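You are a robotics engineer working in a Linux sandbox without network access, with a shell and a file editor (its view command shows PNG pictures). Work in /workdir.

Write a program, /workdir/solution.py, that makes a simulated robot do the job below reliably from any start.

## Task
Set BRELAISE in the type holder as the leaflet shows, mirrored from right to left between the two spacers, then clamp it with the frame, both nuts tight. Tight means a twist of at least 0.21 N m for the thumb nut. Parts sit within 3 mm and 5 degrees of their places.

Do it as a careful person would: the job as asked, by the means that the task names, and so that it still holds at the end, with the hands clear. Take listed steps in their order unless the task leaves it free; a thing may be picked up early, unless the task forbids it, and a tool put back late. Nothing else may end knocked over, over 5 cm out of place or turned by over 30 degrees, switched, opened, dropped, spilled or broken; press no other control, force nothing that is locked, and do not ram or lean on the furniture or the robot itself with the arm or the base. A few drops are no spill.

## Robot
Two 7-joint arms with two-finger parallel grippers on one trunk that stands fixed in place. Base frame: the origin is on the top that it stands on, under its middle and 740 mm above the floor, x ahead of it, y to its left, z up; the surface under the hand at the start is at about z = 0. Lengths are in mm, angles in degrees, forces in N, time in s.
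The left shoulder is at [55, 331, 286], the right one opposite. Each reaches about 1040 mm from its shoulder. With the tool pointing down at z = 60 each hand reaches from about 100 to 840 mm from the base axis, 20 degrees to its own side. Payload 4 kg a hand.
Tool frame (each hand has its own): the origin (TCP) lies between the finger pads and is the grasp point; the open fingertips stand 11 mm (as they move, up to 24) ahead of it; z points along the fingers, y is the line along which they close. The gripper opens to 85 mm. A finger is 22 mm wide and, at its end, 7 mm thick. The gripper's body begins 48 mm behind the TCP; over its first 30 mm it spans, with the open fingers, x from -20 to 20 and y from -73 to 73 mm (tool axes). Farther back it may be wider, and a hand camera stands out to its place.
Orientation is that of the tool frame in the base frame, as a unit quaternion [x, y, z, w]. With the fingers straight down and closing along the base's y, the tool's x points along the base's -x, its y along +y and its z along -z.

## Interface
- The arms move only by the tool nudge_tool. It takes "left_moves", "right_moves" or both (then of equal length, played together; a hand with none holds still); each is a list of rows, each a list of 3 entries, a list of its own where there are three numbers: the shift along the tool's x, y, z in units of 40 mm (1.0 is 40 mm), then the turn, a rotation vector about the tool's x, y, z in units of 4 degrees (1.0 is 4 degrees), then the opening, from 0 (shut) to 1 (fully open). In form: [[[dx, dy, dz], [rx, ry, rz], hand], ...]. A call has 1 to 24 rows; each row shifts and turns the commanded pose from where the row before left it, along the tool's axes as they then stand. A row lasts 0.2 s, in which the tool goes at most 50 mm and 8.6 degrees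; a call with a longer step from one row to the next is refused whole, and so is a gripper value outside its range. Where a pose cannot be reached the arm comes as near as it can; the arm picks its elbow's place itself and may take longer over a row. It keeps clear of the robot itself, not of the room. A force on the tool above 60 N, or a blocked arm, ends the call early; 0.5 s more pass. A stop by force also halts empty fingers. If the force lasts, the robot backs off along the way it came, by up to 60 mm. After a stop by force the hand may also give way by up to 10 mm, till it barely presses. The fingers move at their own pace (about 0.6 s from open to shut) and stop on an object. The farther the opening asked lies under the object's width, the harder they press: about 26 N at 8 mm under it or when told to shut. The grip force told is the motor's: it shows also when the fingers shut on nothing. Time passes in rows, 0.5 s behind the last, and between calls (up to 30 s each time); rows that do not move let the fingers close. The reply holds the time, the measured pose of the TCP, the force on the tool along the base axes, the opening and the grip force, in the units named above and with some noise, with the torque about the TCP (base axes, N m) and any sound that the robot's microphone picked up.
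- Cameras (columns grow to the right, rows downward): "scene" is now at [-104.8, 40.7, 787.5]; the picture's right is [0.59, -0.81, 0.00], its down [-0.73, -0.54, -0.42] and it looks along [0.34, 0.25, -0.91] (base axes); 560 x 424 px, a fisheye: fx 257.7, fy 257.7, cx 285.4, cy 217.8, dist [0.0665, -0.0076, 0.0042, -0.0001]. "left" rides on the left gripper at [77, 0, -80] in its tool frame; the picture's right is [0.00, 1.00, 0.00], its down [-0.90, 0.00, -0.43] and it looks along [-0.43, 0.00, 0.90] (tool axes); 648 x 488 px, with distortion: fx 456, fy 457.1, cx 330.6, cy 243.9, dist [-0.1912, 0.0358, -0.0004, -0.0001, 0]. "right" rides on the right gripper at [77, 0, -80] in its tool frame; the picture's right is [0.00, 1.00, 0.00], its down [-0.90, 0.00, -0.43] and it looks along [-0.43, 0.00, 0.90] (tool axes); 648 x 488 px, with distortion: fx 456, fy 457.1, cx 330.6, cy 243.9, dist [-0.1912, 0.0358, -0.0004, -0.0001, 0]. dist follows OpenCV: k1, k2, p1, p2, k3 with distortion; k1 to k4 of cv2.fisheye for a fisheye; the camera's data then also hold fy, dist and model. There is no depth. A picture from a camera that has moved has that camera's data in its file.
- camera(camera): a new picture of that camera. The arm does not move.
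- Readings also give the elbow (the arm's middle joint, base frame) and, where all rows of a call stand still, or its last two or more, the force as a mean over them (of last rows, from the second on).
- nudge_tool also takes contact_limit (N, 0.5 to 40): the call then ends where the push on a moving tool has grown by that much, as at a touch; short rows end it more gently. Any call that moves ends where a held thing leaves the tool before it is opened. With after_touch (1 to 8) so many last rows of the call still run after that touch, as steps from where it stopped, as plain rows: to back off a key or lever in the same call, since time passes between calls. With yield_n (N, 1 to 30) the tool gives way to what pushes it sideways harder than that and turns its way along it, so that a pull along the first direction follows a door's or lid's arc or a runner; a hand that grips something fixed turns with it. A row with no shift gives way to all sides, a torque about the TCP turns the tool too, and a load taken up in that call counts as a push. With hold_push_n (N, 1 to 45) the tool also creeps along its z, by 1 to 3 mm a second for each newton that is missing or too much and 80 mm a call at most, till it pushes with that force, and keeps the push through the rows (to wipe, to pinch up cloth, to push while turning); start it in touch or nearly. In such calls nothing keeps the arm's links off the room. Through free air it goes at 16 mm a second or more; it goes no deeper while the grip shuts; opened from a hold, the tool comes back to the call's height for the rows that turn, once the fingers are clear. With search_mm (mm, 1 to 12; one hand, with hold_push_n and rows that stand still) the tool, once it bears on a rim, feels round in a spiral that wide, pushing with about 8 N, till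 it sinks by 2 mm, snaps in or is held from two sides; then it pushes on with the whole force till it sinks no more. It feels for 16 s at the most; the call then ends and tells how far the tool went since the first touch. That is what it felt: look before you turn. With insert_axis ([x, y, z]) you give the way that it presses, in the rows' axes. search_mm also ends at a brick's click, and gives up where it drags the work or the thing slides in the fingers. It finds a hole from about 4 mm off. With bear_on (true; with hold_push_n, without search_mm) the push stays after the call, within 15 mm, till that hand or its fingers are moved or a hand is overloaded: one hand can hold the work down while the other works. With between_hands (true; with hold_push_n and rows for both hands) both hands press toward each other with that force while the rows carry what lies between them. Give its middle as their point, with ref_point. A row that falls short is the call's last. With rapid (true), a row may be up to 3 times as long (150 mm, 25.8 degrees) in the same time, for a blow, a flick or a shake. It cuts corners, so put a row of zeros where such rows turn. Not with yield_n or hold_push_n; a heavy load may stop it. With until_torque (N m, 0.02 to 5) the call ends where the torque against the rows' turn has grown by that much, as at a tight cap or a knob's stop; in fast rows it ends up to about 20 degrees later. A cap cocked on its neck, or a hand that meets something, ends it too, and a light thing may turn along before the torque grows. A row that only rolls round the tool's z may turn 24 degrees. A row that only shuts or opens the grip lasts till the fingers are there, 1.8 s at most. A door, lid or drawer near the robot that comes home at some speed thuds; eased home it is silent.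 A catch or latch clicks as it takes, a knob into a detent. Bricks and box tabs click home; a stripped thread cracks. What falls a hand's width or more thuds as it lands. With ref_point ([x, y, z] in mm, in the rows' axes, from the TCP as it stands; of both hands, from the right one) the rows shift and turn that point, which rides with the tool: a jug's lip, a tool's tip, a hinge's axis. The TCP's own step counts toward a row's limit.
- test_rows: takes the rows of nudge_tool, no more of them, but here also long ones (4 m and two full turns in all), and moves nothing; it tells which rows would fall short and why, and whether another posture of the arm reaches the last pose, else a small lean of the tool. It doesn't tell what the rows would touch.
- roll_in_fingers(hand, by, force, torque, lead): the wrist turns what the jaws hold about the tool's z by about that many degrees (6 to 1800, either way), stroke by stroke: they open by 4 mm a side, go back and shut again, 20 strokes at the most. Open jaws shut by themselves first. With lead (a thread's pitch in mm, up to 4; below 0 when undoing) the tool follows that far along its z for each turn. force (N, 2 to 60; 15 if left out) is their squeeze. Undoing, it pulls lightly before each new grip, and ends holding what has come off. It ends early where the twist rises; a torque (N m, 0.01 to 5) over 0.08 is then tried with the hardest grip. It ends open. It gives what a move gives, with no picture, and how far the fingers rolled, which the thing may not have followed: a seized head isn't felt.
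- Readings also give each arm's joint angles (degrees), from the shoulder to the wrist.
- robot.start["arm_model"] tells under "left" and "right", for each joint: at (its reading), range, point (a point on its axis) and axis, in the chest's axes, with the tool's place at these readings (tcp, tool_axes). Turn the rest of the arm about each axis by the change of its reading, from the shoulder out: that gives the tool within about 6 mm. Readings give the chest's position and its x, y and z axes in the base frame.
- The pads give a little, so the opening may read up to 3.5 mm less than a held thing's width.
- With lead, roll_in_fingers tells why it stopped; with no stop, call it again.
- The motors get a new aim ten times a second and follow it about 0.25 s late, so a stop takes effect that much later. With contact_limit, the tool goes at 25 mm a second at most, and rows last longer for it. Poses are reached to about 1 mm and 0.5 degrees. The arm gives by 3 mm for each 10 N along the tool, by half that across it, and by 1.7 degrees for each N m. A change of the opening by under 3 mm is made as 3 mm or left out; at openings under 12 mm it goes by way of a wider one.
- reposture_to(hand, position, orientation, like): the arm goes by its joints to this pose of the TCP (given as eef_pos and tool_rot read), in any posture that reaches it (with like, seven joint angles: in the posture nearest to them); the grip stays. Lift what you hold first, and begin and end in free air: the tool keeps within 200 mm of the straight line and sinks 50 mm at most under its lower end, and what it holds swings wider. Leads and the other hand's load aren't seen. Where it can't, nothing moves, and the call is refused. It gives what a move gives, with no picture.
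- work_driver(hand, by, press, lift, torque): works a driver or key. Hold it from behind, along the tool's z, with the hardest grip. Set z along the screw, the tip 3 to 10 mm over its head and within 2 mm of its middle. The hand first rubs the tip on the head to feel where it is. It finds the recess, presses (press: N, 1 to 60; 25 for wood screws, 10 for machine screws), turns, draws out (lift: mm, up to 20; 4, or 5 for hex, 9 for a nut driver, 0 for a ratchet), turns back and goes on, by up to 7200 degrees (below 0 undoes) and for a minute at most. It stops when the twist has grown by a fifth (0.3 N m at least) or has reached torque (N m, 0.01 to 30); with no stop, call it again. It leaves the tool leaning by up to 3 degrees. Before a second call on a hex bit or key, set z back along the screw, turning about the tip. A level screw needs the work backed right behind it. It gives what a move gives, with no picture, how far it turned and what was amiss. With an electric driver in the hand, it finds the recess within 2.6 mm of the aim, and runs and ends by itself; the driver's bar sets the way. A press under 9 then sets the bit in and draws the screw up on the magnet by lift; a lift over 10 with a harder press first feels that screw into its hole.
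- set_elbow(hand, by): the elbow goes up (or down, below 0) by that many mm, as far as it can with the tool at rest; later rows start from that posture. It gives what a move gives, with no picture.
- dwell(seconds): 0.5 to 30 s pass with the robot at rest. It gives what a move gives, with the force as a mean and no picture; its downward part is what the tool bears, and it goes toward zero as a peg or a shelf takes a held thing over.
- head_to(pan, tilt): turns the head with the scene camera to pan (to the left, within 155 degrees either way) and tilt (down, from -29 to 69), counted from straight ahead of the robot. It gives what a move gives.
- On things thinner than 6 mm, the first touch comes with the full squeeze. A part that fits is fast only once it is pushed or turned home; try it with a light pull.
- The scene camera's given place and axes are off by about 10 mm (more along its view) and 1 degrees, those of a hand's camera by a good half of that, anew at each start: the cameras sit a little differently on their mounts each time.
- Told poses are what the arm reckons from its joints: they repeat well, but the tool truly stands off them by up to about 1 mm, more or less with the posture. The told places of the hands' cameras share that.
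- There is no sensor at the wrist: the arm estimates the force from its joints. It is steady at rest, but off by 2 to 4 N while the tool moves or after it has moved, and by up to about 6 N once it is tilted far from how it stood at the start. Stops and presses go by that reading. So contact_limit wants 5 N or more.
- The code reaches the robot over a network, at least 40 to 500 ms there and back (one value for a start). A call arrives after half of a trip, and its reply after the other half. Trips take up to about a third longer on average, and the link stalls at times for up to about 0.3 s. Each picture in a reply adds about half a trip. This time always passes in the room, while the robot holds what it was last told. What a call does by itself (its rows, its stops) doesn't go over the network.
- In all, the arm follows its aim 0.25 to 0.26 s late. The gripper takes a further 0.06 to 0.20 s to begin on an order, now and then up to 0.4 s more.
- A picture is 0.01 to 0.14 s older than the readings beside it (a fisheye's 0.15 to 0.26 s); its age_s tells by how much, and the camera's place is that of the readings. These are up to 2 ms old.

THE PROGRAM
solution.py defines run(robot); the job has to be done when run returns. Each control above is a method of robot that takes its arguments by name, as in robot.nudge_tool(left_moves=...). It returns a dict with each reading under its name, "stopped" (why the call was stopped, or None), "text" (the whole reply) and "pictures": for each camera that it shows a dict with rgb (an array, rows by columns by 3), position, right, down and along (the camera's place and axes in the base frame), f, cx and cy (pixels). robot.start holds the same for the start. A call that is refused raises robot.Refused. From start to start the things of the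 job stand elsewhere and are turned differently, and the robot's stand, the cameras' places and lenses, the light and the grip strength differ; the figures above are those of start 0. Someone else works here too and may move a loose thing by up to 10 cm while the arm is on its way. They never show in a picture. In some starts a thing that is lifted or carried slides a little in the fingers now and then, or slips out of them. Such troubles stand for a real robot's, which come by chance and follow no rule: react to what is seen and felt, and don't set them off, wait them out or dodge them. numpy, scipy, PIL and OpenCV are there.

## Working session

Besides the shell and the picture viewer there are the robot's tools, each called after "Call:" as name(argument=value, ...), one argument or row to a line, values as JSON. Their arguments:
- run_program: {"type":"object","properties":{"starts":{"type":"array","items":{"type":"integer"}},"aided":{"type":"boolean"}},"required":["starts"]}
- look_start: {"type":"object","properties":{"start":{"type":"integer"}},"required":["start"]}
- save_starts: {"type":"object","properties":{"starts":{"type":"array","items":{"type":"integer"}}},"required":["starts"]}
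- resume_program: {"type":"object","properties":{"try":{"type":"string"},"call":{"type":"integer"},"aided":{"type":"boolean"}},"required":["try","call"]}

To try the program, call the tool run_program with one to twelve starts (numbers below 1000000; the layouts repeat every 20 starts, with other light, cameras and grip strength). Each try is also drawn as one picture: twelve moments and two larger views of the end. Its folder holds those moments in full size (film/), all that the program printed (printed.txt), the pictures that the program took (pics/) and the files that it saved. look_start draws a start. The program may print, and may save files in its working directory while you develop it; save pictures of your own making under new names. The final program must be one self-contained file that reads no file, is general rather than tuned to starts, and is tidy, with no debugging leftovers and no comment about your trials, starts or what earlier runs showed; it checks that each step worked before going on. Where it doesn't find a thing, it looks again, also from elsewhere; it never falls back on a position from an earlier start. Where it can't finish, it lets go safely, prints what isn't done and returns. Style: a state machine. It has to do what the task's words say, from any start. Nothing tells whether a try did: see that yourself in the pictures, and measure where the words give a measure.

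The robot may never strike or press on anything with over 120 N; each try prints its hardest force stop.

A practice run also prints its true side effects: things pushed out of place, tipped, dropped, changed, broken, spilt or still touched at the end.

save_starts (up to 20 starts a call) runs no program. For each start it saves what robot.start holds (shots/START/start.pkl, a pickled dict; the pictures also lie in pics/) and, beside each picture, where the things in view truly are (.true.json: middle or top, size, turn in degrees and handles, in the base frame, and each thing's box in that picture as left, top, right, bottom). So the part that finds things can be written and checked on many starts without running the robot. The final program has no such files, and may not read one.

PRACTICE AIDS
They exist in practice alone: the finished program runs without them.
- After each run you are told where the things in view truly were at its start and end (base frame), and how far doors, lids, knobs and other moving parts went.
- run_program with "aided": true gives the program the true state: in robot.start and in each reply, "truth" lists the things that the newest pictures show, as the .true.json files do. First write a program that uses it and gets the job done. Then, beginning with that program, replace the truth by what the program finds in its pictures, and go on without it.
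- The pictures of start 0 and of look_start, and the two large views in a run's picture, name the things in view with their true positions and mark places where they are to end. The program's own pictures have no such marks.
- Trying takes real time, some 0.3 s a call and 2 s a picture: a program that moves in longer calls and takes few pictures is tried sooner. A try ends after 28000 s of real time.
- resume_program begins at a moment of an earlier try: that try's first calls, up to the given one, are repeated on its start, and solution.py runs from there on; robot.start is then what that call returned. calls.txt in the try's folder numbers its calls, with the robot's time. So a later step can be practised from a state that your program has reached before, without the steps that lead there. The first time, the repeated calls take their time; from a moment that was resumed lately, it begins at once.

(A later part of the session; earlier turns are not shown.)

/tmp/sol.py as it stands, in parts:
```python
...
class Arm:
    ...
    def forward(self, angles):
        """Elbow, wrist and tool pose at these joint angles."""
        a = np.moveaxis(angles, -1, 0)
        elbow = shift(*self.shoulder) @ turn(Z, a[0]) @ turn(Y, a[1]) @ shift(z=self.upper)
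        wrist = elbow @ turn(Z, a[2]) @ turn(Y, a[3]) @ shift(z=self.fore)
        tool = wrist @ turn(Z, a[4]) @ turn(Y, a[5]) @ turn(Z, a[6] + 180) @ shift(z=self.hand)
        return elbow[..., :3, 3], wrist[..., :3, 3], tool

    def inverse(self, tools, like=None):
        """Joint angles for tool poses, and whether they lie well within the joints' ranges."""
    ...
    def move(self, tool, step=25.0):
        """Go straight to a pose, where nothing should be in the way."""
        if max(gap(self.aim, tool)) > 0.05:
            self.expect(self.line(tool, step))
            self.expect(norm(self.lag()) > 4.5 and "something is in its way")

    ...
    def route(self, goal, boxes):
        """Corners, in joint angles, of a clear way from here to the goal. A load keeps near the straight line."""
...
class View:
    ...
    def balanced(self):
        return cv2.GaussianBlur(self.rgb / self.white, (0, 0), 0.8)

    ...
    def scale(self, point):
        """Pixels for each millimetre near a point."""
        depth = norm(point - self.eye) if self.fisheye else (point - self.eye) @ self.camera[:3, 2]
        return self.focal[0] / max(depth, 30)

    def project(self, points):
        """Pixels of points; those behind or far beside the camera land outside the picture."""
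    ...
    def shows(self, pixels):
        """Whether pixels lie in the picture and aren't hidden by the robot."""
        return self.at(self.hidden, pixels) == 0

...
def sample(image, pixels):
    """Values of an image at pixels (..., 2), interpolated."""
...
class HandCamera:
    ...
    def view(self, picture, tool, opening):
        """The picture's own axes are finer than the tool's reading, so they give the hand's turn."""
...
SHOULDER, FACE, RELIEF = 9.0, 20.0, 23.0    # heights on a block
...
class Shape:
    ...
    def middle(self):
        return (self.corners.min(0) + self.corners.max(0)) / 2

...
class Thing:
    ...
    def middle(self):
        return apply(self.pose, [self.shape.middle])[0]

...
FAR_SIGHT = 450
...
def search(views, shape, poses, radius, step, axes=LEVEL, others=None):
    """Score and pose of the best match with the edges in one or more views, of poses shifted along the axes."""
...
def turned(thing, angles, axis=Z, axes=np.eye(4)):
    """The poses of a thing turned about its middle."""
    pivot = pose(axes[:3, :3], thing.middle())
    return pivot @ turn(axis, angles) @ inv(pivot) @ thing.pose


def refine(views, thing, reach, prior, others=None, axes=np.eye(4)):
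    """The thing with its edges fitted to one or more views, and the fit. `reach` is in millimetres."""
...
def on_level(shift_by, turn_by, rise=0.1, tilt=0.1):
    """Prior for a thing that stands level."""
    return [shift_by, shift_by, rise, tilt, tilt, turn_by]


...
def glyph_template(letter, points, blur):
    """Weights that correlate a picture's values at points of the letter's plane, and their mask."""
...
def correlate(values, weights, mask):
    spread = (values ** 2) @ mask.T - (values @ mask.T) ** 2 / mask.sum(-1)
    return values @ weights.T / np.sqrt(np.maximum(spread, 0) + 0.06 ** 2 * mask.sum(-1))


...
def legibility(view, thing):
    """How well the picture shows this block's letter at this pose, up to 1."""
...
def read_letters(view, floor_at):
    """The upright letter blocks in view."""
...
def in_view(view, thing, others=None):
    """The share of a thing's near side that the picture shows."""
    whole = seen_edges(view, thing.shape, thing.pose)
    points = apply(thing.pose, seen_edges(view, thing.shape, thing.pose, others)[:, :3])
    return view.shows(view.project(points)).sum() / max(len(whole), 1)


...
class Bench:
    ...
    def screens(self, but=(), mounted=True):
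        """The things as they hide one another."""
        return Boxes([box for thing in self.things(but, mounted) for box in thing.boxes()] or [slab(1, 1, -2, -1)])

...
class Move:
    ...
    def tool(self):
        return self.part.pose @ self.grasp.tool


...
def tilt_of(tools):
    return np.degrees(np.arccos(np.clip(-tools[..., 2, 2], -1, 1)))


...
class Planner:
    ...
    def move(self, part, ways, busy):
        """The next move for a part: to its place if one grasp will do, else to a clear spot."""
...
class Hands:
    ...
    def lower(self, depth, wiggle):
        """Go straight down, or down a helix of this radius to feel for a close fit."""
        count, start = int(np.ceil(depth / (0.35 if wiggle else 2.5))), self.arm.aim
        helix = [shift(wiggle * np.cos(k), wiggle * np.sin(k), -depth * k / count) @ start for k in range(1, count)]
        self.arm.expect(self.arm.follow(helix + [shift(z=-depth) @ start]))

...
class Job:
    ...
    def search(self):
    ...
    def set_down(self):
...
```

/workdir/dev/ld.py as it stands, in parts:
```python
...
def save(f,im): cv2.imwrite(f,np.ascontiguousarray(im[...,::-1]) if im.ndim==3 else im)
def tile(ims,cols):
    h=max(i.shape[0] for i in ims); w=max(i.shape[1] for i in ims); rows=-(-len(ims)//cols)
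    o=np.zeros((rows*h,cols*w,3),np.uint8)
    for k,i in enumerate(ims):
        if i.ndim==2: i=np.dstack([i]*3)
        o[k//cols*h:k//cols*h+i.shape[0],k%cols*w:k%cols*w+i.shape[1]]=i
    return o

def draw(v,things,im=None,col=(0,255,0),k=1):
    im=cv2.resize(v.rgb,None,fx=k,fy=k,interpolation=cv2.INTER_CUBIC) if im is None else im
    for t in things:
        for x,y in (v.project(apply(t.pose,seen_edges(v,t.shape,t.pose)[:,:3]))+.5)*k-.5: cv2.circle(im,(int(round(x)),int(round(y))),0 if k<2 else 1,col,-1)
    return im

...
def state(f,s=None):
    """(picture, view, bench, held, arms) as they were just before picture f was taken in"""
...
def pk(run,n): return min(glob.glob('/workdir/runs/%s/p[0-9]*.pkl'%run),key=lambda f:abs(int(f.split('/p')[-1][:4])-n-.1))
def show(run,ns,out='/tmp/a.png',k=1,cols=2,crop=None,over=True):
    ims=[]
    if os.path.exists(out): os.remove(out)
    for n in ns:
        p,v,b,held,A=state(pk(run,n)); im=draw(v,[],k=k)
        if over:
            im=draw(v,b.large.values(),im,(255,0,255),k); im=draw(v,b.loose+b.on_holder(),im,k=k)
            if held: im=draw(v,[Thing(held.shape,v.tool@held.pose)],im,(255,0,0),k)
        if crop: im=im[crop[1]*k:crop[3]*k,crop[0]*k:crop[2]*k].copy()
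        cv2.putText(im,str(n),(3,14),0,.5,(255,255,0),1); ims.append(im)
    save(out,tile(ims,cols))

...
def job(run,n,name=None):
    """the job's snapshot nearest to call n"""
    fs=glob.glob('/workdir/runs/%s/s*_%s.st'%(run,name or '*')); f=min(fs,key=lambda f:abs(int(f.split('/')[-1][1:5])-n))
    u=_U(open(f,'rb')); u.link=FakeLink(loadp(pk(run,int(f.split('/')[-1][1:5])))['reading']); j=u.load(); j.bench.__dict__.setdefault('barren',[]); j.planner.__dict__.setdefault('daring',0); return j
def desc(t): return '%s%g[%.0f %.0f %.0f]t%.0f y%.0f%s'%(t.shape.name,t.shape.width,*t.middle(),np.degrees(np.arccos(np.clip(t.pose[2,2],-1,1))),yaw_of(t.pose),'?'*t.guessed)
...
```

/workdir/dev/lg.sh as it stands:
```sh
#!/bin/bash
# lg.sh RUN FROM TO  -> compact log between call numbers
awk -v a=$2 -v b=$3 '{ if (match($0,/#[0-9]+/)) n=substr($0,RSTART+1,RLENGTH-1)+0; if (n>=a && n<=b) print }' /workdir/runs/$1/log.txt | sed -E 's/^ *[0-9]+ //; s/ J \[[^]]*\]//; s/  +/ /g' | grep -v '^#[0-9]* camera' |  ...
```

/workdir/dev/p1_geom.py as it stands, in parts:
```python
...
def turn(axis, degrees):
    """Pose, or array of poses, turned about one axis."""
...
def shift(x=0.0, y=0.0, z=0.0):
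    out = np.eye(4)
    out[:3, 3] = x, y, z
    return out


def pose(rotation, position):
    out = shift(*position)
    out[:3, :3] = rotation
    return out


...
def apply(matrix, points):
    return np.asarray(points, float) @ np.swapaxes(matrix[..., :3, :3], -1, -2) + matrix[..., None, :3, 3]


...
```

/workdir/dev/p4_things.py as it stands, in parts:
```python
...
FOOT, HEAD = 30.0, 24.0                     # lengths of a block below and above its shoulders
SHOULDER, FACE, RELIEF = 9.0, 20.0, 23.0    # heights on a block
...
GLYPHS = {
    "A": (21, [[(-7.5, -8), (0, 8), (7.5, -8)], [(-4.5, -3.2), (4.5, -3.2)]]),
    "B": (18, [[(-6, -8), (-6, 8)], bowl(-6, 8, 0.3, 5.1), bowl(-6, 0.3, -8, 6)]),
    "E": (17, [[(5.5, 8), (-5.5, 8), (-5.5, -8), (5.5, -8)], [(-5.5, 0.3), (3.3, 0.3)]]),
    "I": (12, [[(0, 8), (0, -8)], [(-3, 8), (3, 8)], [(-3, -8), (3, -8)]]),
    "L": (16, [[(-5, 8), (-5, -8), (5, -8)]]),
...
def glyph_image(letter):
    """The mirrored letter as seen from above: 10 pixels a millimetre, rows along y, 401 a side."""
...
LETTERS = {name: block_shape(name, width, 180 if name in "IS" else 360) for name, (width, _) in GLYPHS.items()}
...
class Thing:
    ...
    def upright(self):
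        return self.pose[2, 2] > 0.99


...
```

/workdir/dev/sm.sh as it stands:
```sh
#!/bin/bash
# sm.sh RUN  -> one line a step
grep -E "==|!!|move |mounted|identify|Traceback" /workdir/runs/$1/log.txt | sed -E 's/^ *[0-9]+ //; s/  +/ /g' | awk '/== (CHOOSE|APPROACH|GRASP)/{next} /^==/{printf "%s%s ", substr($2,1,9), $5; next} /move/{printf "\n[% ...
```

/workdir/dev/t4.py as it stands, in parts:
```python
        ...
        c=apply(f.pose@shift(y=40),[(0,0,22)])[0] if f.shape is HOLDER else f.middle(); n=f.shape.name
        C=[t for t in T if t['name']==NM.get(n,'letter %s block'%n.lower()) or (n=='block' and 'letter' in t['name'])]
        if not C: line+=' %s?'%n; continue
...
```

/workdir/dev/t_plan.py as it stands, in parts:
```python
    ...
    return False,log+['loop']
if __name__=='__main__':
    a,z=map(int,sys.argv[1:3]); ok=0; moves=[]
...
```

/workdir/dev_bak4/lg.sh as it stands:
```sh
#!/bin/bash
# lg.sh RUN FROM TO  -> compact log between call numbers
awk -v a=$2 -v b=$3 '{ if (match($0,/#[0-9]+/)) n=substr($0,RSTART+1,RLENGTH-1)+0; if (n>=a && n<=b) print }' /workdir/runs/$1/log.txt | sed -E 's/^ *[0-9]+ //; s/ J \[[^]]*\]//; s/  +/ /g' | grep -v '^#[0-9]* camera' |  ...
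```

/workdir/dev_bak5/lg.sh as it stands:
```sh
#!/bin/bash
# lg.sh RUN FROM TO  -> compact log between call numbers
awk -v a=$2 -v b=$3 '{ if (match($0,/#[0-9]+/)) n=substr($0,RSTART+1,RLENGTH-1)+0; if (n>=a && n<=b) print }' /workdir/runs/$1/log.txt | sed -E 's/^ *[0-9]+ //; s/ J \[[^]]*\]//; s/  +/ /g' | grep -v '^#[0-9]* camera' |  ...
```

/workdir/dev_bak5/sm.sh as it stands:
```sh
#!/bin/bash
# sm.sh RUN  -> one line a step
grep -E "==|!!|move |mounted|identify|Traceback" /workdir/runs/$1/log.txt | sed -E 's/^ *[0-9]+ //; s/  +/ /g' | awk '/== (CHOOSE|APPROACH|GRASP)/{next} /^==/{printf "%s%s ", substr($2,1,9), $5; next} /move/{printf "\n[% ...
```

View /workdir/runs/023_start83/film.png

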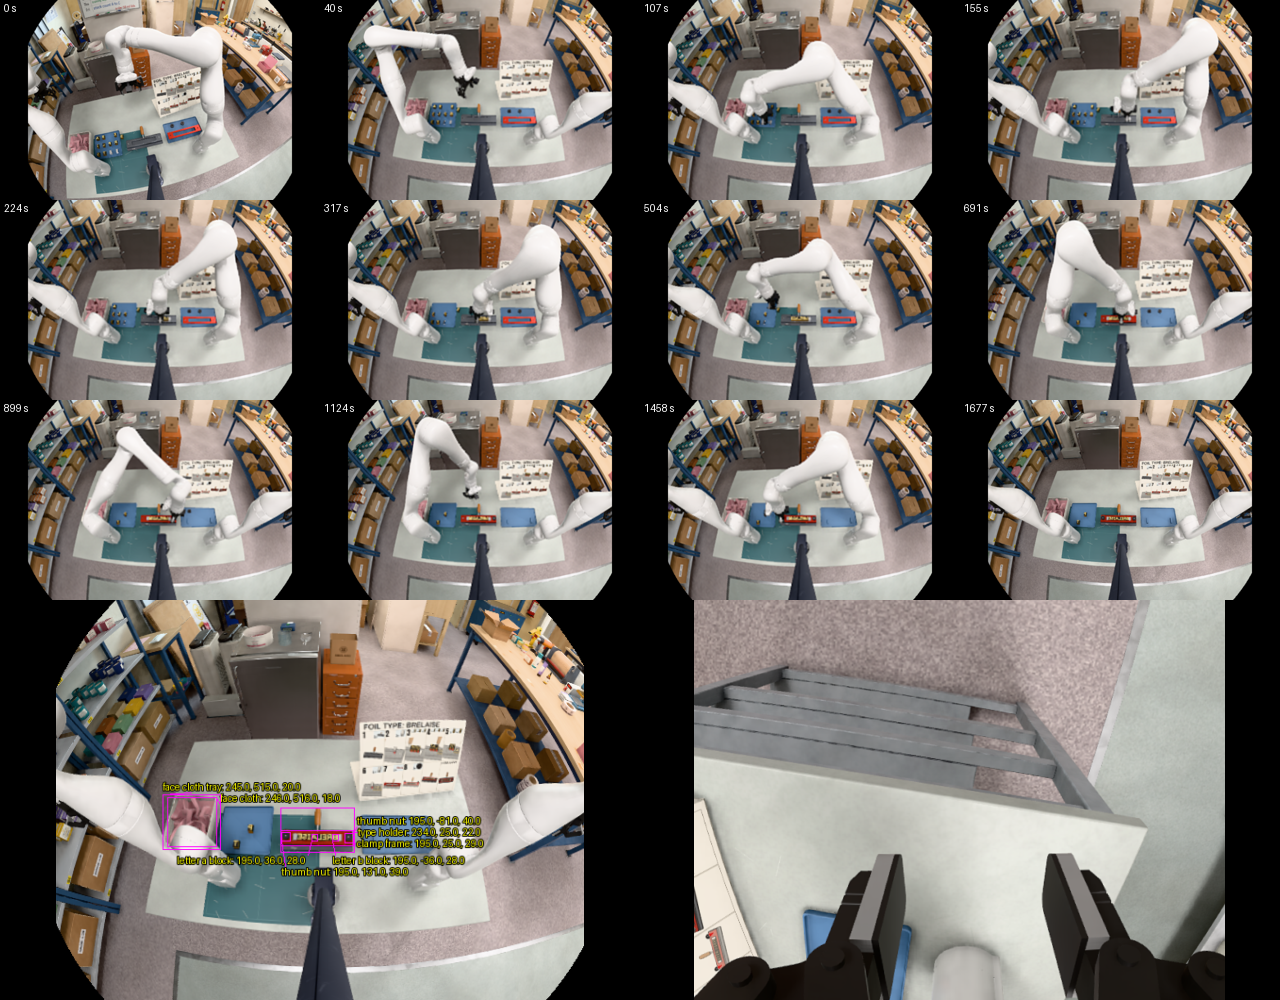

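```bash
cd /workdir/dev; cat > /tmp/t.py <<'E'
from t_plan import *
for run,n in (('023_start81',89),('023_start81',94),('023_start84',144)):
    j=job(run,n,'set_down'); h=j.hands; arm=h.arm
    L=[l for l in open('/workdir/runs/%s/log.txt'%run) if re.search(r'#%d '%n,l) or re.search(r'#%d '%(n-1),l)]
    def travel(tool,boxes):
        goal=arm.inverse(tool)[0]; c=arm.route(goal,boxes)
        print(run,'goal',tool[:3,3],'tilt',round(tilt_of(tool)),tool[:3,2]); 
        for x in c: print('   ',x,arm.forward(x)[2][:3,3])
        raise KeyError
    arm.travel=travel; arm.line=lambda *a,**k:None
    h.holds=lambda:True; arm.width=lambda:30.; arm.pose=lambda:arm.aim; a0=arm.inverse(arm.aim)[0]; arm.angles=lambda:a0
    try: j.set_down()
    except KeyError: pass
E
python - < /tmp/t.py; ./lg.sh 023_start81 94 104 140;  ./lg.sh 023_start84 148 156 140; grep -n "REFUSED" ../runs/0[12]*/log.txt | awk -F: '{print $1}' | uniq -c
```

```text
023_start81 goal [380.   -83.09  79.66] tilt 49 [-0.   -0.76 -0.65]
    [-65.32  37.37  -0.   108.93  54.2   25.2   82.34] [374.78 -99.04  83.01]
    [-47.23  36.07  -0.   114.82  62.15  -6.89  33.34] [ 419.86 -107.47   91.32]
    [-29.14  44.22  -0.   122.39  72.55 -43.93 -16.94] [380.   -83.09  79.66]
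023_start81 goal [435.62 -63.67  79.66] tilt 49 [ 0.2  -0.73 -0.65]
    [-47.23  36.07  -0.   114.82  62.15  -6.89  33.34] [ 419.86 -107.47   91.32]
    [-27.93  43.87  -0.   124.25  56.24 -41.86 -13.05] [435.62 -63.67  79.66]
023_start84 goal [383.58 -40.    79.04] tilt 49 [ 0.76  0.   -0.66]
    [44.36 46.67  0.   86.64 -0.39 73.69 -0.63] [343.22 -55.64  83.01]
    [ 41.81  21.24   0.   119.01  16.81 -14.91 101.62] [524.96  55.16 255.01]
    [ 72.77  42.55   0.   133.99  75.71 -48.11  -4.44] [383.58 -40.    79.04]
 holder [ 224.64 -188.23] -85.19 d [0. 0. 0.] loose s?RPLTb?b?b?f?Ss? h4 held d [ 0. 0. 0. -0. 0. 0.]
== SET_DOWN step 1 @94
#95 reposture_to REFUSED it found no way there; nothing moved
#96 reposture_to REFUSED it found no way there; nothing moved
!! Trouble the left hand was stopped: out of reach
== RECOVER step 1 @96
#97 t230 nudge l 3 [420.0, -107.3, 91.3] F [1.9, 0.1, 0.9] w 30.0 
 holder [ 224.64 -188.23] -85.19 d [0. 0. 0.] loose s?RPLTb?b?b?f?Ss? h4 held d [ 0. 0. 0. -0. 0. 0.]
== SET_DOWN step 1 @98
#99 t236 reposture l 0 [336.4, -173.5, 85.1] F [0.7, 0.4, 1.2] w 30.0 
#100 t239 reposture l 0 [364.9, -90.9, 79.4] F [2.3, -1.7, -0.1] w 30.0 
#101 t240 nudge l 1 [364.9, -91.1, 79.5] F [2.3, -1.7, -0.3] w 30.0 
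 holder [ 224.64 -188.23] -85.19 d [0. 0. 0.] loose s?RPLTb?b?b?f?Ss? h5 held d [-0.09 0.07 -0.03 -0.24 0.1 0. ]
#103 t243 nudge l 3 [365.7, -91.7, 37.1] F [0.8, -0.9, 1.3] w 30.0 
#104 t244 nudge l 6 {'contact_limit': 8} [366.0, -92.1, 23.2] F [0.8, -0.8, 4.7] w 30.0 
#148 reposture_to REFUSED it found no way there; nothing moved
!! Trouble the right hand was stopped: out of reach
== RECOVER step 4 @148
#149 t340 nudge r 3 [524.9, 55.1, 255.3] F [-1.0, -0.5, -1.9] w 29.9 
 holder [ 182.17 -129.17] -96.25 d [ 0. -0. -0.] loose STIs?EAP(s)? h2 held d [ 0.12 0.04 0.13 0.12 0.02 -0.17]
== SET_DOWN step 4 @150
#151 t345 nudge r 20 [403.5, 35.7, 79.3] F [-0.1, -0.9, -0.6] w 29.9 
#152 t348 reposture r 0 [404.0, 36.0, 78.8] F [0.4, -2.3, -0.4] w 29.9 
#153 t349 nudge r 1 [404.2, 35.6, 79.2] F [0.6, -2.0, -0.2] w 29.9 
 holder [ 182.17 -129.17] -96.25 d [ 0. -0. -0.] loose STIs?EAP(s)? h2 held d [ 0.1 -0.08 0.11 0.06 0.01 -0.04]
#155 t352 nudge r 3 [403.6, 35.7, 36.6] F [-0.2, -1.0, 0.8] w 29.9 
#156 t354 nudge r 6 {'contact_limit': 8} [404.0, 36.4, 24.5] F [-0.3, -1.1, 0.9] w 29.9 STOP stopped in row 6 (right hand): the force on the
      2 ../runs/012_start3/log.txt
     24 ../runs/015_start13/log.txt
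      1 ../runs/016_start4/log.txt
      1 ../runs/016_start8/log.txt
      4 ../runs/017_start0/log.txt
      9 ../runs/017_start1/log.txt
      1 ../runs/017_start2/log.txt
      1 ../runs/018_start12/log.txt
      2 ../runs/020_start1/log.txt
      2 ../runs/020_start18/log.txt
      6 ../runs/021_start55/log.txt
      2 ../runs/022_start63/log.txt
     10 ../runs/022_start72/log.txt
      1 ../runs/023_start80/log.txt
      5 ../runs/023_start81/log.txt
      2 ../runs/023_start84/log.txt
```

```bash
cd /workdir/dev; grep -h "identify" ../runs/02[123]_*/log.txt | sed -E 's/.*identify [0-9]+ \[ *([-0-9]+)\. +([-0-9]+)\..*-> ([A-Za-z]+).*/\1 \2 \3/' | awk '$1<110' | sort -n | tr '\n' ';'; python - <<'E'
from t_plan import *
ims=[]
for run,n in (('023_start81',288),('022_start68',43),('022_start68',57),('022_start67',39)):
    p,v,b,held,A=state(pk(run,n)); im=v.rgb.copy(); im[v.hidden>0]=(im[v.hidden>0]*[1,.6,.6]+[40,0,0]).clip(0,255); im=draw(v,b.loose,im); 
    for x,y in product(range(-150,151,50),range(-150,151,50)):
        q=v.project(np.array([x,y,0.]))
        if np.abs(q).max()<2000 and v.project(np.array([[x,y,0.]])).shape: cv2.putText(im,'%d,%d'%(x,y),tuple(map(int,q)),0,.3,(255,255,0),1); cv2.circle(im,tuple(map(int,q)),2,(255,255,0),-1)
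    ims.append(im)
save('/tmp/a.png',tile(ims,2))
E
```

```text
-99 46 None;12 -193 None;96 238 block;
```

View /tmp/a.png

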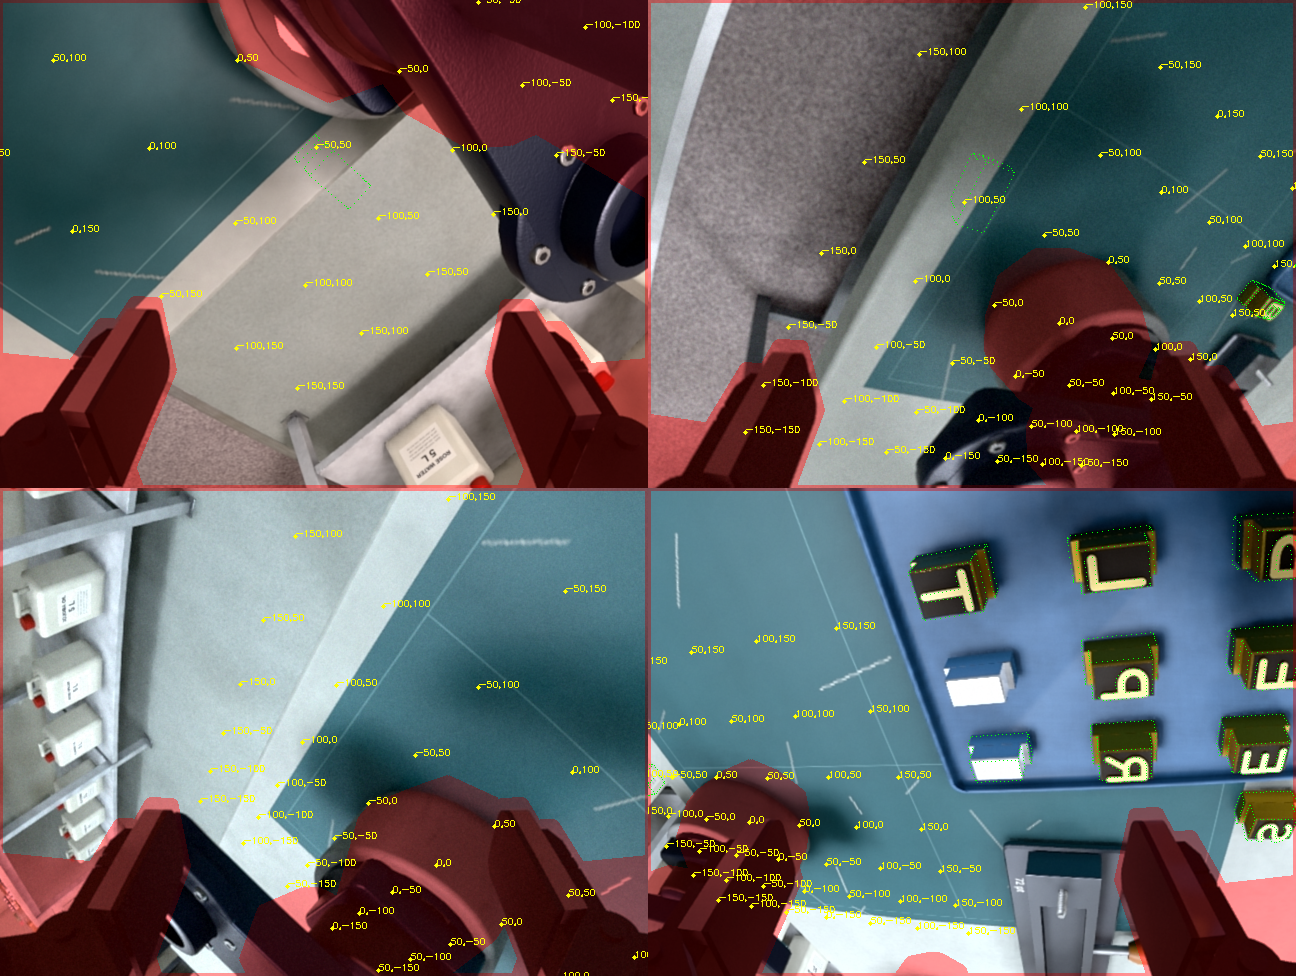

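```bash
cd /workdir/dev; ./sm.sh 023_start80 300 | sed -E 's/\{[^}]*\]\} //g' | sed -n 1,40p | cut -c1-260; ./lg.sh 023_start80 254 270 150 | grep -v "^=="; python - <<'E'
from t_plan import *
show('023_start80',[257,268])
j=job('023_start80',257,'grasp'); print([desc(t)+' %.0f'%t.doubt for t in j.bench.large.values()], j.move.tool())
E
```

```text
SURVEY@0 SEARCH@17 STUDY@19  identify 1 [179. 415. 4.] -> spacer14 [179 416 14] tilt 0 TRUE [('blank sp', [179.0, 416.0, 14.0], 0)] 6s STUDY@29  identify 1 [187. 456. 4.] -> spacer14 [186 456 14] tilt 0 TRUE [('blank sp', [186.0, 456.0, 14.0], 0)] 7s 
[l spacer [186.28455.57,14. M t24c79] SET_BLOCK@45 CHECK@56 
[l B [231.89534.92,15.51] M t16c56] SET_BLOCK@64 CHECK@75 STUDY@76  identify 1 [111. 398. 0.] -> block17 [109 397 11] tilt 89 TRUE [('letter r', [109.0, 397.0, 9.0], 90)] 6s 
[l block [109.36397.2,10.71] relay t37c231] SET_DOWN@105 
[l block [360.66299.78,8.5 relay t27c221] SET_DOWN@121 
[l R [458.04358.16,11.51] M t16c71] SET_BLOCK@142 CHECK@151 
[r E [301.52415.94,15.52] M t16c88] SET_BLOCK@164 CHECK@173 
[l L [0.25,401.06 relay t36c232] SET_DOWN@183 SEARCH@192 
[r L [359.3300.31,11.49] M t0c30] SET_BLOCK@205 CHECK@214 
[l A [300.93554.05,15.54] relay t0c150] SET_DOWN@224 
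[r A [360.81300.27,11.55] M t0c31] SET_BLOCK@242 CHECK@251 
[l I [181.12599.62,11.5 relay t0c155] !! the fingers met something beside the letter I RECOVER@259 
[l I [181.48599.84,11.52] relay t0c125] !! the fingers met something beside the letter I RECOVER@270 
[l I [181.53599.83,11.51] relay t0c134] SET_DOWN@282 
[r I [359.62299.69,11.51] M t0c30] SET_BLOCK@299 !! the right hand was stopped: stopped in row 9 (right hand): the held thing left the tool; the commanded pose is now the measured one RECOVER@300 INSPECT@303 {R [-0. -0.2 -0.1 -0
[r block [366.69237.42,5.72] relay t1c117] SET_DOWN@324 
[l block [380.54259.88,6.25] relay t45c272] SET_DOWN@341 
[l I [418.24477.3,11.5 relay t0c107] SET_DOWN@359 
[r I [359.85299.69,11.52] M t0c33] SET_BLOCK@376 CHECK@385 
[l S [131.12546.12,11.5 relay t9c170] SET_DOWN@395 
[r S [340.02299.88,11.43] M t0c30] SEARCH@409 
[r S [340.74300.13,11.48] M t0c0] SEARCH@413 
[r S [340.56300.28,11.48] M t0c0] SEARCH@417 
[r S [340.99299.81,11.48] M t0c0] SEARCH@421 
[r S [340.78300.03,11.48] M t0c0] SEARCH@425 
[r S [340.8300.26,11.49] M t0c0] SEARCH@429 
[r S [340.95300.06,11.48] M t0c0] SEARCH@433 
[r S [340.62299.87,11.49] M t0c0] SEARCH@437 
[r S [340.76299.57,11.49] M t0c0] SEARCH@442 
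[r S [340.65300.36,11.48] M t0c0] SEARCH@447 
[r S [340.25300.56,11.5 M t0c0] SEARCH@451 
[r S [340.73300.09,11.49] M t0c0] SEARCH@455 
[r S [340.98300.04,11.49] M t0c0] SEARCH@460 
[r S [340.96299.76,11.48] M t0c0] SEARCH@464 
[r S [340.69300.47,11.48] M t0c0] SEARCH@469 
[r S [340.66300.42,11.48] M t0c0] SEARCH@473 
[r S [340.84300.01,11.48] M t0c0] SEARCH@477 
[r S [340.96299.7,11.49] M t0c0] SEARCH@483 
[r S [340.67300.2,11.48] M t0c0] SEARCH@487 
[r S [340.85300.15,11.5 M t0c0] SEARCH@491 
#254 t699 nudge r 22 [125.5, -704.1, 299.7] F [-1.6, 2.1, 0.6] w 33.1 
#255 t703 reposture r 0 [125.8, -704.2, 299.8] F [-1.0, 0.8, -1.2] w 33.1 
#256 t707 nudge l 15 [181.3, 599.9, 92.0] F [0.5, 2.1, 0.5] w 25.2 
 holder [185.6 231.1] -93.77 d [0. 0. 0.] loose TIE(s)?PsS h1
#258 t710 nudge l 2 [180.9, 599.8, 68.4] F [0.6, 0.7, 1.2] w 25.2 
#259 t712 nudge l 7 {'contact_limit': 10} [181.0, 599.9, 58.2] F [-0.2, -0.1, 1.3] w 25.2 STOP stopped in row 5 (left hand): the force on the tool cha
!! Trouble the fingers met something beside the letter I
#260 t713 nudge l 3 [181.1, 599.9, 58.3] F [-0.4, -0.1, 0.8] w 25.2 
#261 t715 nudge l 3 [180.9, 599.5, 58.1] F [-0.7, -0.7, 1.5] w 33.9 
#262 t716 nudge l 4 [180.9, 600.0, 113.2] F [0.9, 0.3, 0.2] w 33.9 
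#263 t718 nudge l 4 [181.0, 600.1, 112.8] F [0.9, 0.3, 0.1] w 85.3 
 holder [185.6 231.1] -93.77 d [0. 0. 0.] loose TSIE(s)?Ps h1
 move left I [181.48 599.84 11.52] yaw 88 mounts False tilt 0 open 25 cost 125
#265 t726 nudge l 24 [180.5, 600.1, 91.8] F [-0.2, 0.5, 1.0] w 25.2 
#266 t727 nudge l 3 [180.4, 600.1, 91.8] F [0.6, -0.1, 0.1] w 25.2 
#267 t730 reposture l 0 [181.5, 600.1, 92.1] F [0.8, 0.5, -0.5] w 25.2 
 holder [185.6 231.1] -93.77 d [0. 0. 0.] loose STIE(s)?Ps h1
#269 t733 nudge l 2 [181.7, 599.7, 69.2] F [0.7, 1.5, 1.0] w 25.2 
#270 t735 nudge l 7 {'contact_limit': 10} [182.1, 600.5, 57.7] F [1.0, -0.5, 2.0] w 25.2 STOP stopped in row 5 (left hand): the force on the tool chan
!! Trouble the fingers met something beside the letter I
['leaflet0[495 -93 113]t0 y-97 12', 'holder0[226 228 22]t0 y-94 0', 'clamp tray0[218 -76 8]t0 y-94 12', 'type tray0[239 486 6]t0 y90 1'] [[  1.    -0.04  -0.   181.21]
 [ -0.04  -1.     0.   599.84]
 [ -0.    -0.    -1.    37.24]
 [  0.     0.     0.     1.  ]]
```

View /tmp/a.png

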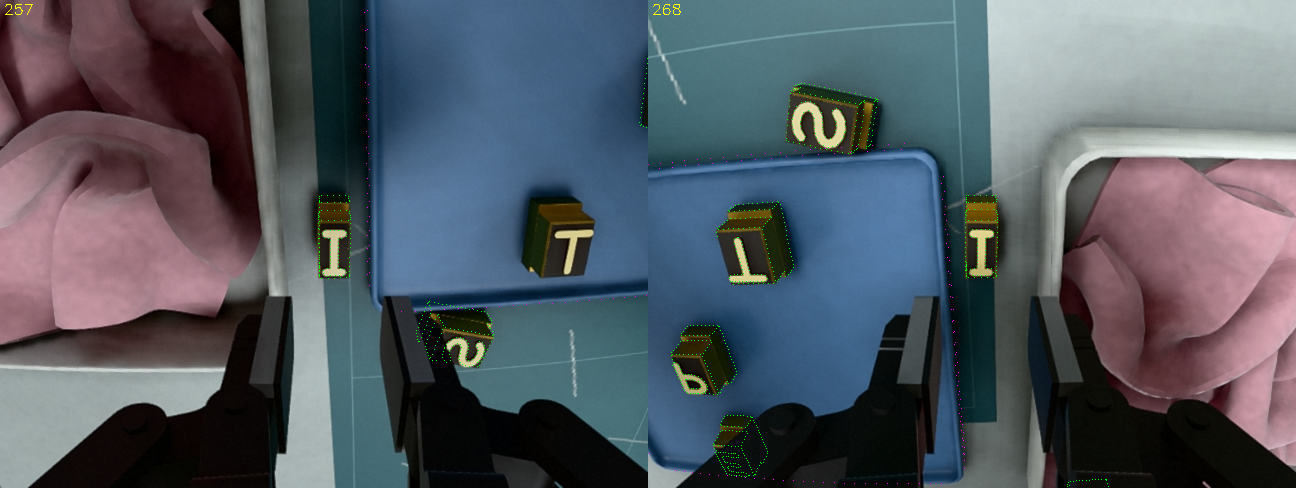

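```bash
cd /workdir/dev; ./sm.sh 023_start80 300 | sed -E 's/\{[^}]*\]\} //g' | sed -n 40,200p | cut -c1-120 | awk 'NR<2 || !/SEARCH@[0-9]+ $/' | head -12; ./lg.sh 023_start80 405 418 150 | grep -v "^=="; python - <<'E'
from t_plan import *
show('023_start80',[409,411,413,415],crop=(100,100,548,400))
E
sed -n '/^def glyph_template/,/^def fit_region/p' p5_see.py
```

```text
[r S [340.85300.15,11.5 M t0c0] SEARCH@491 
[r S [340.65300.44,11.48] M t0c0] SET_BLOCK@615 CHECK@624 
[r E [300.94461.72,15.5 M t24c89] SET_BLOCK@631 CHECK@641 
[r spacer [178.59416.17,13.97] M t16c51] SET_BLOCK@648 CHECK@662 {spacer NO} INSPECT@663 {I [ 0.3 -0.1 
[r frame [190.66-82.28,18.5 M t8c18] LAY_FRAME@686 CHECK@705 STUDY@706  identify 1 [261. -98. 4.] -> nut0 [261 -98 12] t
[r nut [260.62-97.73,11.5 M t0c9] START_NUT@722 CHECK@733 TIGHTEN@734 TIGHTEN@741 TIGHTEN@751 STUDY@759  identify 1 [264
[r nut [264.1819.37,11.5 M t0c7] START_NUT@772 CHECK@783 TIGHTEN@784 TIGHTEN@791 TIGHTEN@799 TIGHTEN@806 FINISH@814 

#405 t1083 reposture l 0 [125.6, 704.3, 299.8] F [0.1, 0.2, 0.7] w 29.6 
#406 t1089 nudge r 24 [234.3, -203.7, 230.9] F [0.9, 0.1, 3.1] w 36.8 
#407 t1094 nudge r 22 [339.8, 303.3, 90.1] F [-1.1, -0.9, 3.2] w 36.8 
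#408 t1097 reposture r 0 [339.7, 303.6, 90.2] F [-0.7, -0.2, 1.4] w 36.8 
 holder [185.96 230.37] -93.76 d [-0.45 -0.26 -0. ] loose b?TP(s)?Ef?s h3
#410 t1102 nudge r 8 [378.8, 274.4, 234.0] F [-2.1, -1.4, 1.2] w 85.3 
 holder [185.86 230.67] -93.74 d [-0.29 -0.12 0.02] loose STP(s)?Ef?s h4
 move right S [340.74 300.13 11.48] yaw -90 mounts True tilt 0 open 37 cost 0
#412 t1109 nudge r 8 [341.1, 303.4, 90.2] F [-0.5, 0.5, 3.0] w 36.5 
 holder [186.24 230.19] -93.73 d [0.45 0.41 0.01] loose b?TP(s)?Ef?s h4
#414 t1114 nudge r 8 [266.4, 323.8, 230.7] F [1.1, 0.2, 1.1] w 84.7 
 holder [185.77 230.58] -93.75 d [-0.36 -0.49 -0.02] loose SsTP(s)?Ef? h0
 move right S [340.56 300.28 11.48] yaw -89 mounts True tilt 0 open 37 cost 0
#416 t1119 nudge r 8 [340.4, 303.3, 90.8] F [0.0, 2.4, 2.4] w 37.1 
 holder [186.09 230.24] -93.76 d [ 0.33 0.34 -0.01] loose b?sTP(s)?Ef? h0
#418 t1124 nudge r 11 [313.0, 246.1, 233.9] F [-1.0, 1.1, 2.3] w 85.3 
def glyph_template(letter, points, blur):
    """Weights that correlate a picture's values at points of the letter's plane, and their mask."""
    width = GLYPHS[letter][0]
    mask = (np.abs(points[..., 0]) < width / 2 - 0.6) & (np.abs(points[..., 1]) < HEAD / 2 - 1.4)
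    ink = sample(cv2.GaussianBlur(glyph_image(letter), (0, 0), 10 * blur), 10 * points + 200) * mask
    weights = (ink - ink.sum(-1, keepdims=True) / mask.sum(-1, keepdims=True)) * mask
    return np.float32(weights / norm(weights, axis=-1, keepdims=True)), np.float32(mask)


def correlate(values, weights, mask):
    spread = (values ** 2) @ mask.T - (values @ mask.T) ** 2 / mask.sum(-1)
    return values @ weights.T / np.sqrt(np.maximum(spread, 0) + 0.06 ** 2 * mask.sum(-1))


@lru_cache(None)
def glyph_bank():
    """Every letter at every turn, as templates on a patch of 1 mm cells."""
    kinds, weights, masks = [], [], []
    for name, shape in LETTERS.items():
        yaws = np.arange(0, shape.period, 10)
        template = glyph_template(name, apply(turn(Z, -yaws), np.c_[PATCH_CELLS, 0 * PATCH_CELLS[:, 0]])[..., :2], 0.7)
        kinds += [(name, yaw) for yaw in yaws]
        weights.append(template[0])
        masks.append(template[1])
    return kinds, np.vstack(weights), np.vstack(masks)


def legibility(view, thing):
    """How well the picture shows this block's letter at this pose, up to 1."""
    points = np.array(list(product(np.arange(-11, 11.1, 0.5), repeat=2)))
    where = apply(thing.pose, np.c_[points, np.full(len(points), RELIEF)])
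    pixels = view.project(where)
    weights, mask = glyph_template(thing.shape.name, points, 0.9 / view.scale(thing.middle()))
    if view.shows(pixels)[mask > 0].mean() < 0.93:
        return 0.0
    return float(correlate(sample(view.balanced[..., 1], pixels)[None], weights[None], mask[None])[0, 0])


def glyph_matches(view, plane, cells):
    """Likely letters centred on cells (mm) of a plane: for each place, the best few with their poses."""
    low, high = cells.min(0) - PATCH, cells.max(0) + PATCH
    x, y = np.meshgrid(np.arange(low[0], high[0] + 1), np.arange(low[1], high[1] + 1), indexing="ij")
    pixels = view.project(apply(plane, np.c_[x.ravel(), y.ravel(), np.zeros(x.size)]))
    smooth = cv2.GaussianBlur(view.balanced[..., 1], (0, 0), 0.3 * view.scale(plane[:3, 3]))
    image = sample(smooth, pixels).reshape(x.shape)
    around = cells[:, None] - low + PATCH_CELLS
    kinds, weights, masks = glyph_bank()
    score = correlate(image[around[..., 0], around[..., 1]], weights, masks)
    places = []
    while score.max() > 0.62:
        away = norm(cells - cells[score.max(1).argmax()], axis=1)
        near, options = np.where((away < 8)[:, None], score, 0), {}
        for kind in np.argsort(-near.max(0))[:30]:
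            name, yaw = kinds[kind]
            if near[:, kind].max() > near.max() - 0.2 and name not in options:
                options[name] = Thing(LETTERS[name], plane @ flat(*cells[near[:, kind].argmax()], -RELIEF, yaw))
        places.append(list(options.values()))
        score[away < 12] = 0
    return places


def read_letters(view, floor_at):
    """The upright letter blocks in view."""
    found, height = [], RELIEF + TRAY_FLOOR / 2
    size = 9 * view.focal[0] / view.eye[2]
    for pixels in blobs(morph(morph(view.colours["brass"], cv2.MORPH_OPEN, 3), cv2.MORPH_DILATE, size), 4 * size ** 2):
        ground = view.ground(pixels, height)
        ground = ground[norm(ground - view.eye, axis=1) < FAR_SIGHT]
        if len(ground) < 100:
            continue
        plane = shift(*ground.mean(0))
        cells = np.unique(np.rint(ground - plane[:3, 3])[:, :2].astype(int), axis=0)
        for options in glyph_matches(view, plane, cells):
            fitted = []
            for thing in options:
                top = apply(thing.pose, [(0, 0, RELIEF)])[0]
                thing.pose = shift(*view.ground(view.project(top), floor_at(top) + RELIEF)[0] - top) @ thing.pose
                fitted.append(refine(view, thing, 1.2, on_level(2, 8))[0])
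            thing = max(fitted, key=lambda option: legibility(view, option))
            around = view.project(apply(thing.pose, ring(0, RELIEF, 15, 24)[:, :3]))
            if legibility(view, thing) > 0.82 and view.shows(around).all():
                found.append(thing)
    return found


def fit_region(view, shape, colour, height, near, radius):
```

View /tmp/a.png

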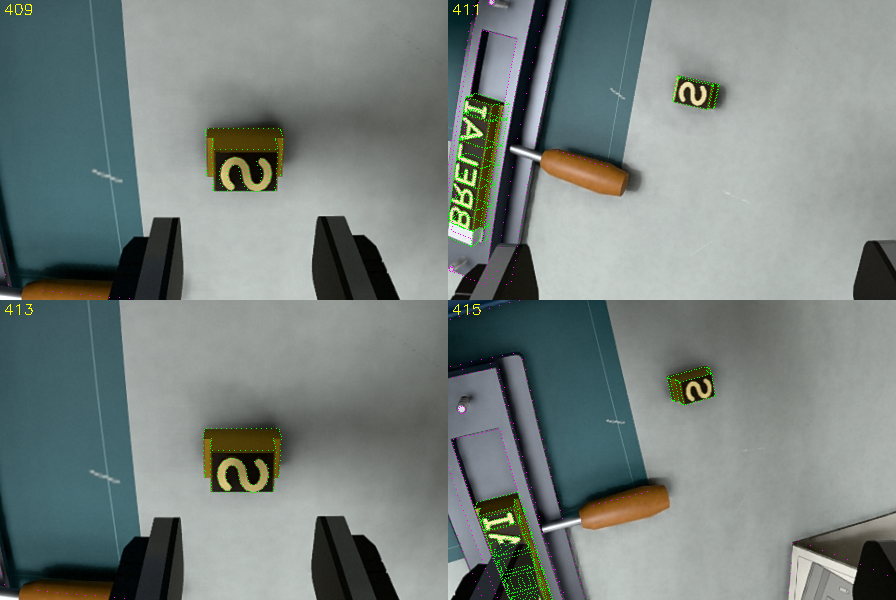

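```bash
cd /workdir/dev; python - <<'E'
from t_plan import *
p,v,b,held,A=state(pk('023_start80',409))
t=[t for t in b.loose if t.shape.name=='S'][0]
others=b.screens([t])
where = search(v, t.shape, turned(t, (-3, 0, 3)), 3, 1, others=others)[1]
seen, fit = refine(v, replace(t, pose=where), 1.2, on_level(1.5, 4, 0.02, 0.02), others)
print(desc(t),desc(seen),fit.matched,legibility(v,seen),legibility(v,t),read_letters(v,b.floor_at), v.scale(t.middle()))
for dx,dy in product((-1,-.5,0,.5,1),repeat=2): print('%.2f'%legibility(v,Thing(t.shape,seen.pose@shift(dx,dy))),end=' ')
points = np.array(list(product(np.arange(-11, 11.1, 0.5), repeat=2)))
px=v.project(apply(seen.pose, np.c_[points, np.full(len(points), RELIEF)]))
val=sample(v.balanced[...,1],px).reshape(45,45); w,m=glyph_template('S',points,0.9/v.scale(t.middle()))
print(val.min(),val.max(), v.shows(px)[m>0].mean())
a=np.uint8(np.clip(val,0,1)*255); w=w.reshape(45,45); w=np.uint8((w-w.min())/np.ptp(w)*255)
c=v.project(seen.middle()).astype(int); im=draw(v,[seen],k=3)[c[1]*3-180:c[1]*3+180,c[0]*3-180:c[0]*3+180]
save('/tmp/a.png',tile([cv2.resize(a,None,fx=8,fy=8,interpolation=0),cv2.resize(w,None,fx=8,fy=8,interpolation=0),im,np.uint8(v.hidden>0)[::2,::2]*255],4))
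E
```

```text
S18[340 300 11]t0 y90 S18[341 300 11]t0 y90 0.8674698795180723 0.7868855595588684 0.6621776819229126 [] 2.5796954946028148
0.41 0.55 0.59 0.50 0.32 0.46 0.64 0.70 0.62 0.42 0.49 0.70 0.79 0.71 0.51 0.50 0.72 0.82 0.76 0.57 0.46 0.67 0.78 0.74 0.58 0.02103288 0.91220856 1.0
```

View /tmp/a.png

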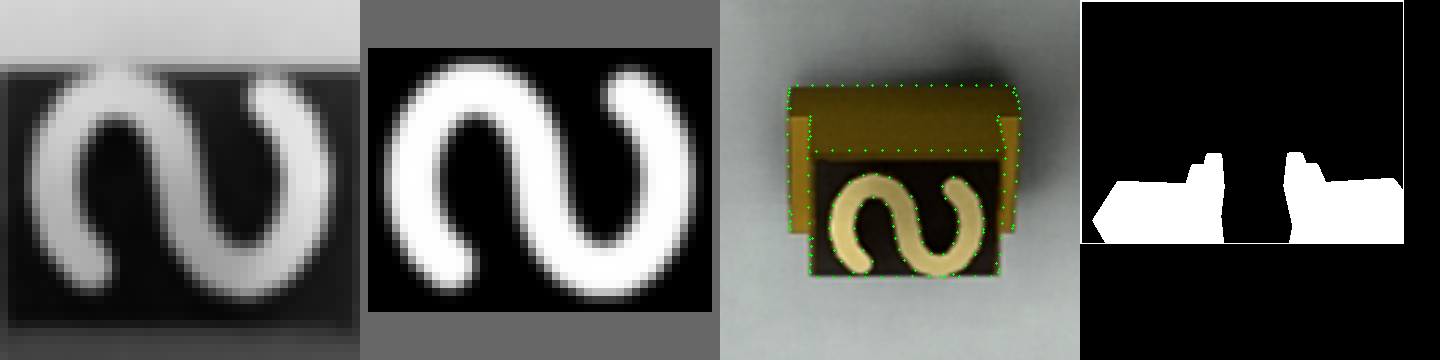

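```bash
cd /workdir/dev; grep -n "FACE\b.*=\|RELIEF.*=" p4_things.py | head -3; cat > t_leg.py <<'E'
from t_plan import *
from multiprocessing import Pool
def leg2(view,thing):
    points = np.array(list(product(np.arange(-11, 11.1, 0.5), repeat=2)))
    pixels = view.project(apply(thing.pose, np.c_[points, np.full(len(points), RELIEF)]))
    eye = apply(inv(thing.pose), [view.eye])[0]
    behind = points - eye[:2] * (RELIEF - FACE) / (eye[2] - RELIEF)
    width = GLYPHS[thing.shape.name][0]
    mask = (np.maximum(np.abs(points), np.abs(behind)) < [width / 2 - 0.6, HEAD / 2 - 1.4]).all(-1)
    ink = sample(cv2.GaussianBlur(glyph_image(thing.shape.name), (0, 0), 9/view.scale(thing.middle())), 10 * points + 200) * mask
    weights = (ink - ink.sum(-1, keepdims=True) / mask.sum(-1, keepdims=True)) * mask; weights/=norm(weights)
    if view.shows(pixels)[mask > 0].mean() < 0.93: return 0.0
    return float(correlate(sample(view.balanced[..., 1], pixels)[None], np.float32(weights)[None], np.float32(mask)[None])[0, 0])
def one(f):
    try: p,v,b,held,A=state(f)
    except Exception: return []
    out=[]
    for t in b.loose:
        if t.shape.name in LETTERS and t.upright() and norm(t.middle()-v.eye)<FAR_SIGHT and in_view(v,t,b.screens([t]))>0.9:
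            q=[q for q in p['truth'] if q['name']=='letter %s block'%t.shape.name.lower() and norm(t.middle()-q['centre'])<4]
            if not q: continue
            others=b.screens([t]); where = search(v, t.shape, turned(t, (-3, 0, 3)), 3, 1, others=others)[1]
            seen = refine(v, replace(t, pose=where), 1.2, on_level(1.5, 4, 0.02, 0.02), others)[0]
            a=legibility(v,seen)
            if not a: continue
            wrong=[refine(v,Thing(s,seen.pose@turn(Z,r)),1.2,on_level(2,8))[0] for s in LETTERS.values() for r in (0,180) if s is not t.shape and abs(s.width-t.shape.width)<4]
            out.append((f[14:36],t.shape.name,round(norm(t.middle()-v.eye)),round(a,2),round(leg2(v,seen),2),round(max([legibility(v,w) for w in wrong]+[0]),2),round(max([leg2(v,w) for w in wrong]+[0]),2)))
    return out
if __name__=='__main__':
    cv2.setNumThreads(1); fs=sorted(glob.glob('/workdir/runs/02[23]_*/p0[012]*t.pkl')); rng=np.random.default_rng(0); fs=list(rng.choice(fs,500,replace=False))+[pk('023_start80',409)]
    R=sum(Pool(2).map(one,fs,5),[]); A=np.array([r[2:] for r in R]); print(len(R))
    for nm,m in (('near',A[:,0]<200),('far',A[:,0]>=200)):
        print(nm,m.sum()); print(np.percentile(A[m,1:],[0,.5,2,10,50,90,99,100],axis=0).T)
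    print(sorted(R,key=lambda r:r[4])[:12]); print(sorted(R,key=lambda r:r[4]-r[6])[:5]); print(R[-1])
E
time timeout 570 python t_leg.py
```

```text
8:SHOULDER, FACE, RELIEF = 9.0, 20.0, 23.0    # heights on a block
98:        rows = np.c_[points, np.full(len(points), RELIEF - 0.15), along / norm(along, axis=1)[:, None], 0 * along[:, 0]]
504
near 260
[[0.79 0.82 0.86 0.92 0.96 0.98 0.98 0.99]
 [0.86 0.87 0.9  0.95 0.98 0.98 0.99 0.99]
 [0.   0.   0.   0.   0.65 0.74 0.81 0.84]
 [0.   0.   0.   0.   0.66 0.76 0.83 0.85]]
far 244
[[0.68 0.72 0.79 0.86 0.94 0.97 0.98 0.98]
 [0.87 0.87 0.89 0.92 0.96 0.98 0.98 0.99]
 [0.   0.   0.   0.03 0.64 0.75 0.81 0.82]
 [0.   0.   0.   0.02 0.68 0.8  0.93 0.94]]
[('023_start82/p0142_left', 'P', 197, 0.83, 0.86, 0.59, 0.65), ('022_start60/p0095_left', 'E', 352, 0.68, 0.87, 0.51, 0.78), ('022_start60/p0095_left', 'E', 352, 0.72, 0.87, 0.52, 0.75), ('022_start60/p0281_left', 'T', 411, 0.87, 0.87, 0.24, 0.49), ('023_start80/p0041_left', 'P', 172, 0.83, 0.87, 0.49, 0.49), ('022_start72/p0028_left', 'S', 302, 0.86, 0.87, 0.65, 0.63), ('022_start72/p0273_left', 'P', 183, 0.85, 0.88, 0.49, 0.54), ('022_start76/p0037_left', 'P', 166, 0.88, 0.89, 0.63, 0.64), ('022_start60/p0281_left', 'P', 341, 0.85, 0.89, 0.71, 0.84), ('022_start63/p0039_left', 'P', 194, 0.82, 0.89, 0.54, 0.52), ('022_start61/p0075_left', 'E', 422, 0.86, 0.89, 0.57, 0.7), ('022_start78/p0033_left', 'I', 271, 0.87, 0.9, 0, 0)]
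[('022_start62/p0096_left', 'E', 394, 0.92, 0.91, 0.69, 0.92), ('022_start60/p0281_left', 'E', 312, 0.86, 0.94, 0.67, 0.93), ('022_start62/p0096_left', 'E', 354, 0.96, 0.95, 0.68, 0.94), ('022_start60/p0291_left', 'E', 301, 0.89, 0.96, 0.72, 0.94), ('022_start72/p0153_righ', 'E', 420, 0.9, 0.9, 0.64, 0.87)]
('023_start80/p0409_righ', 'S', 177, 0.79, 0.95, 0.62, 0.7)
real	1m0.025s
user	1m51.908s
sys	0m4.173s
```

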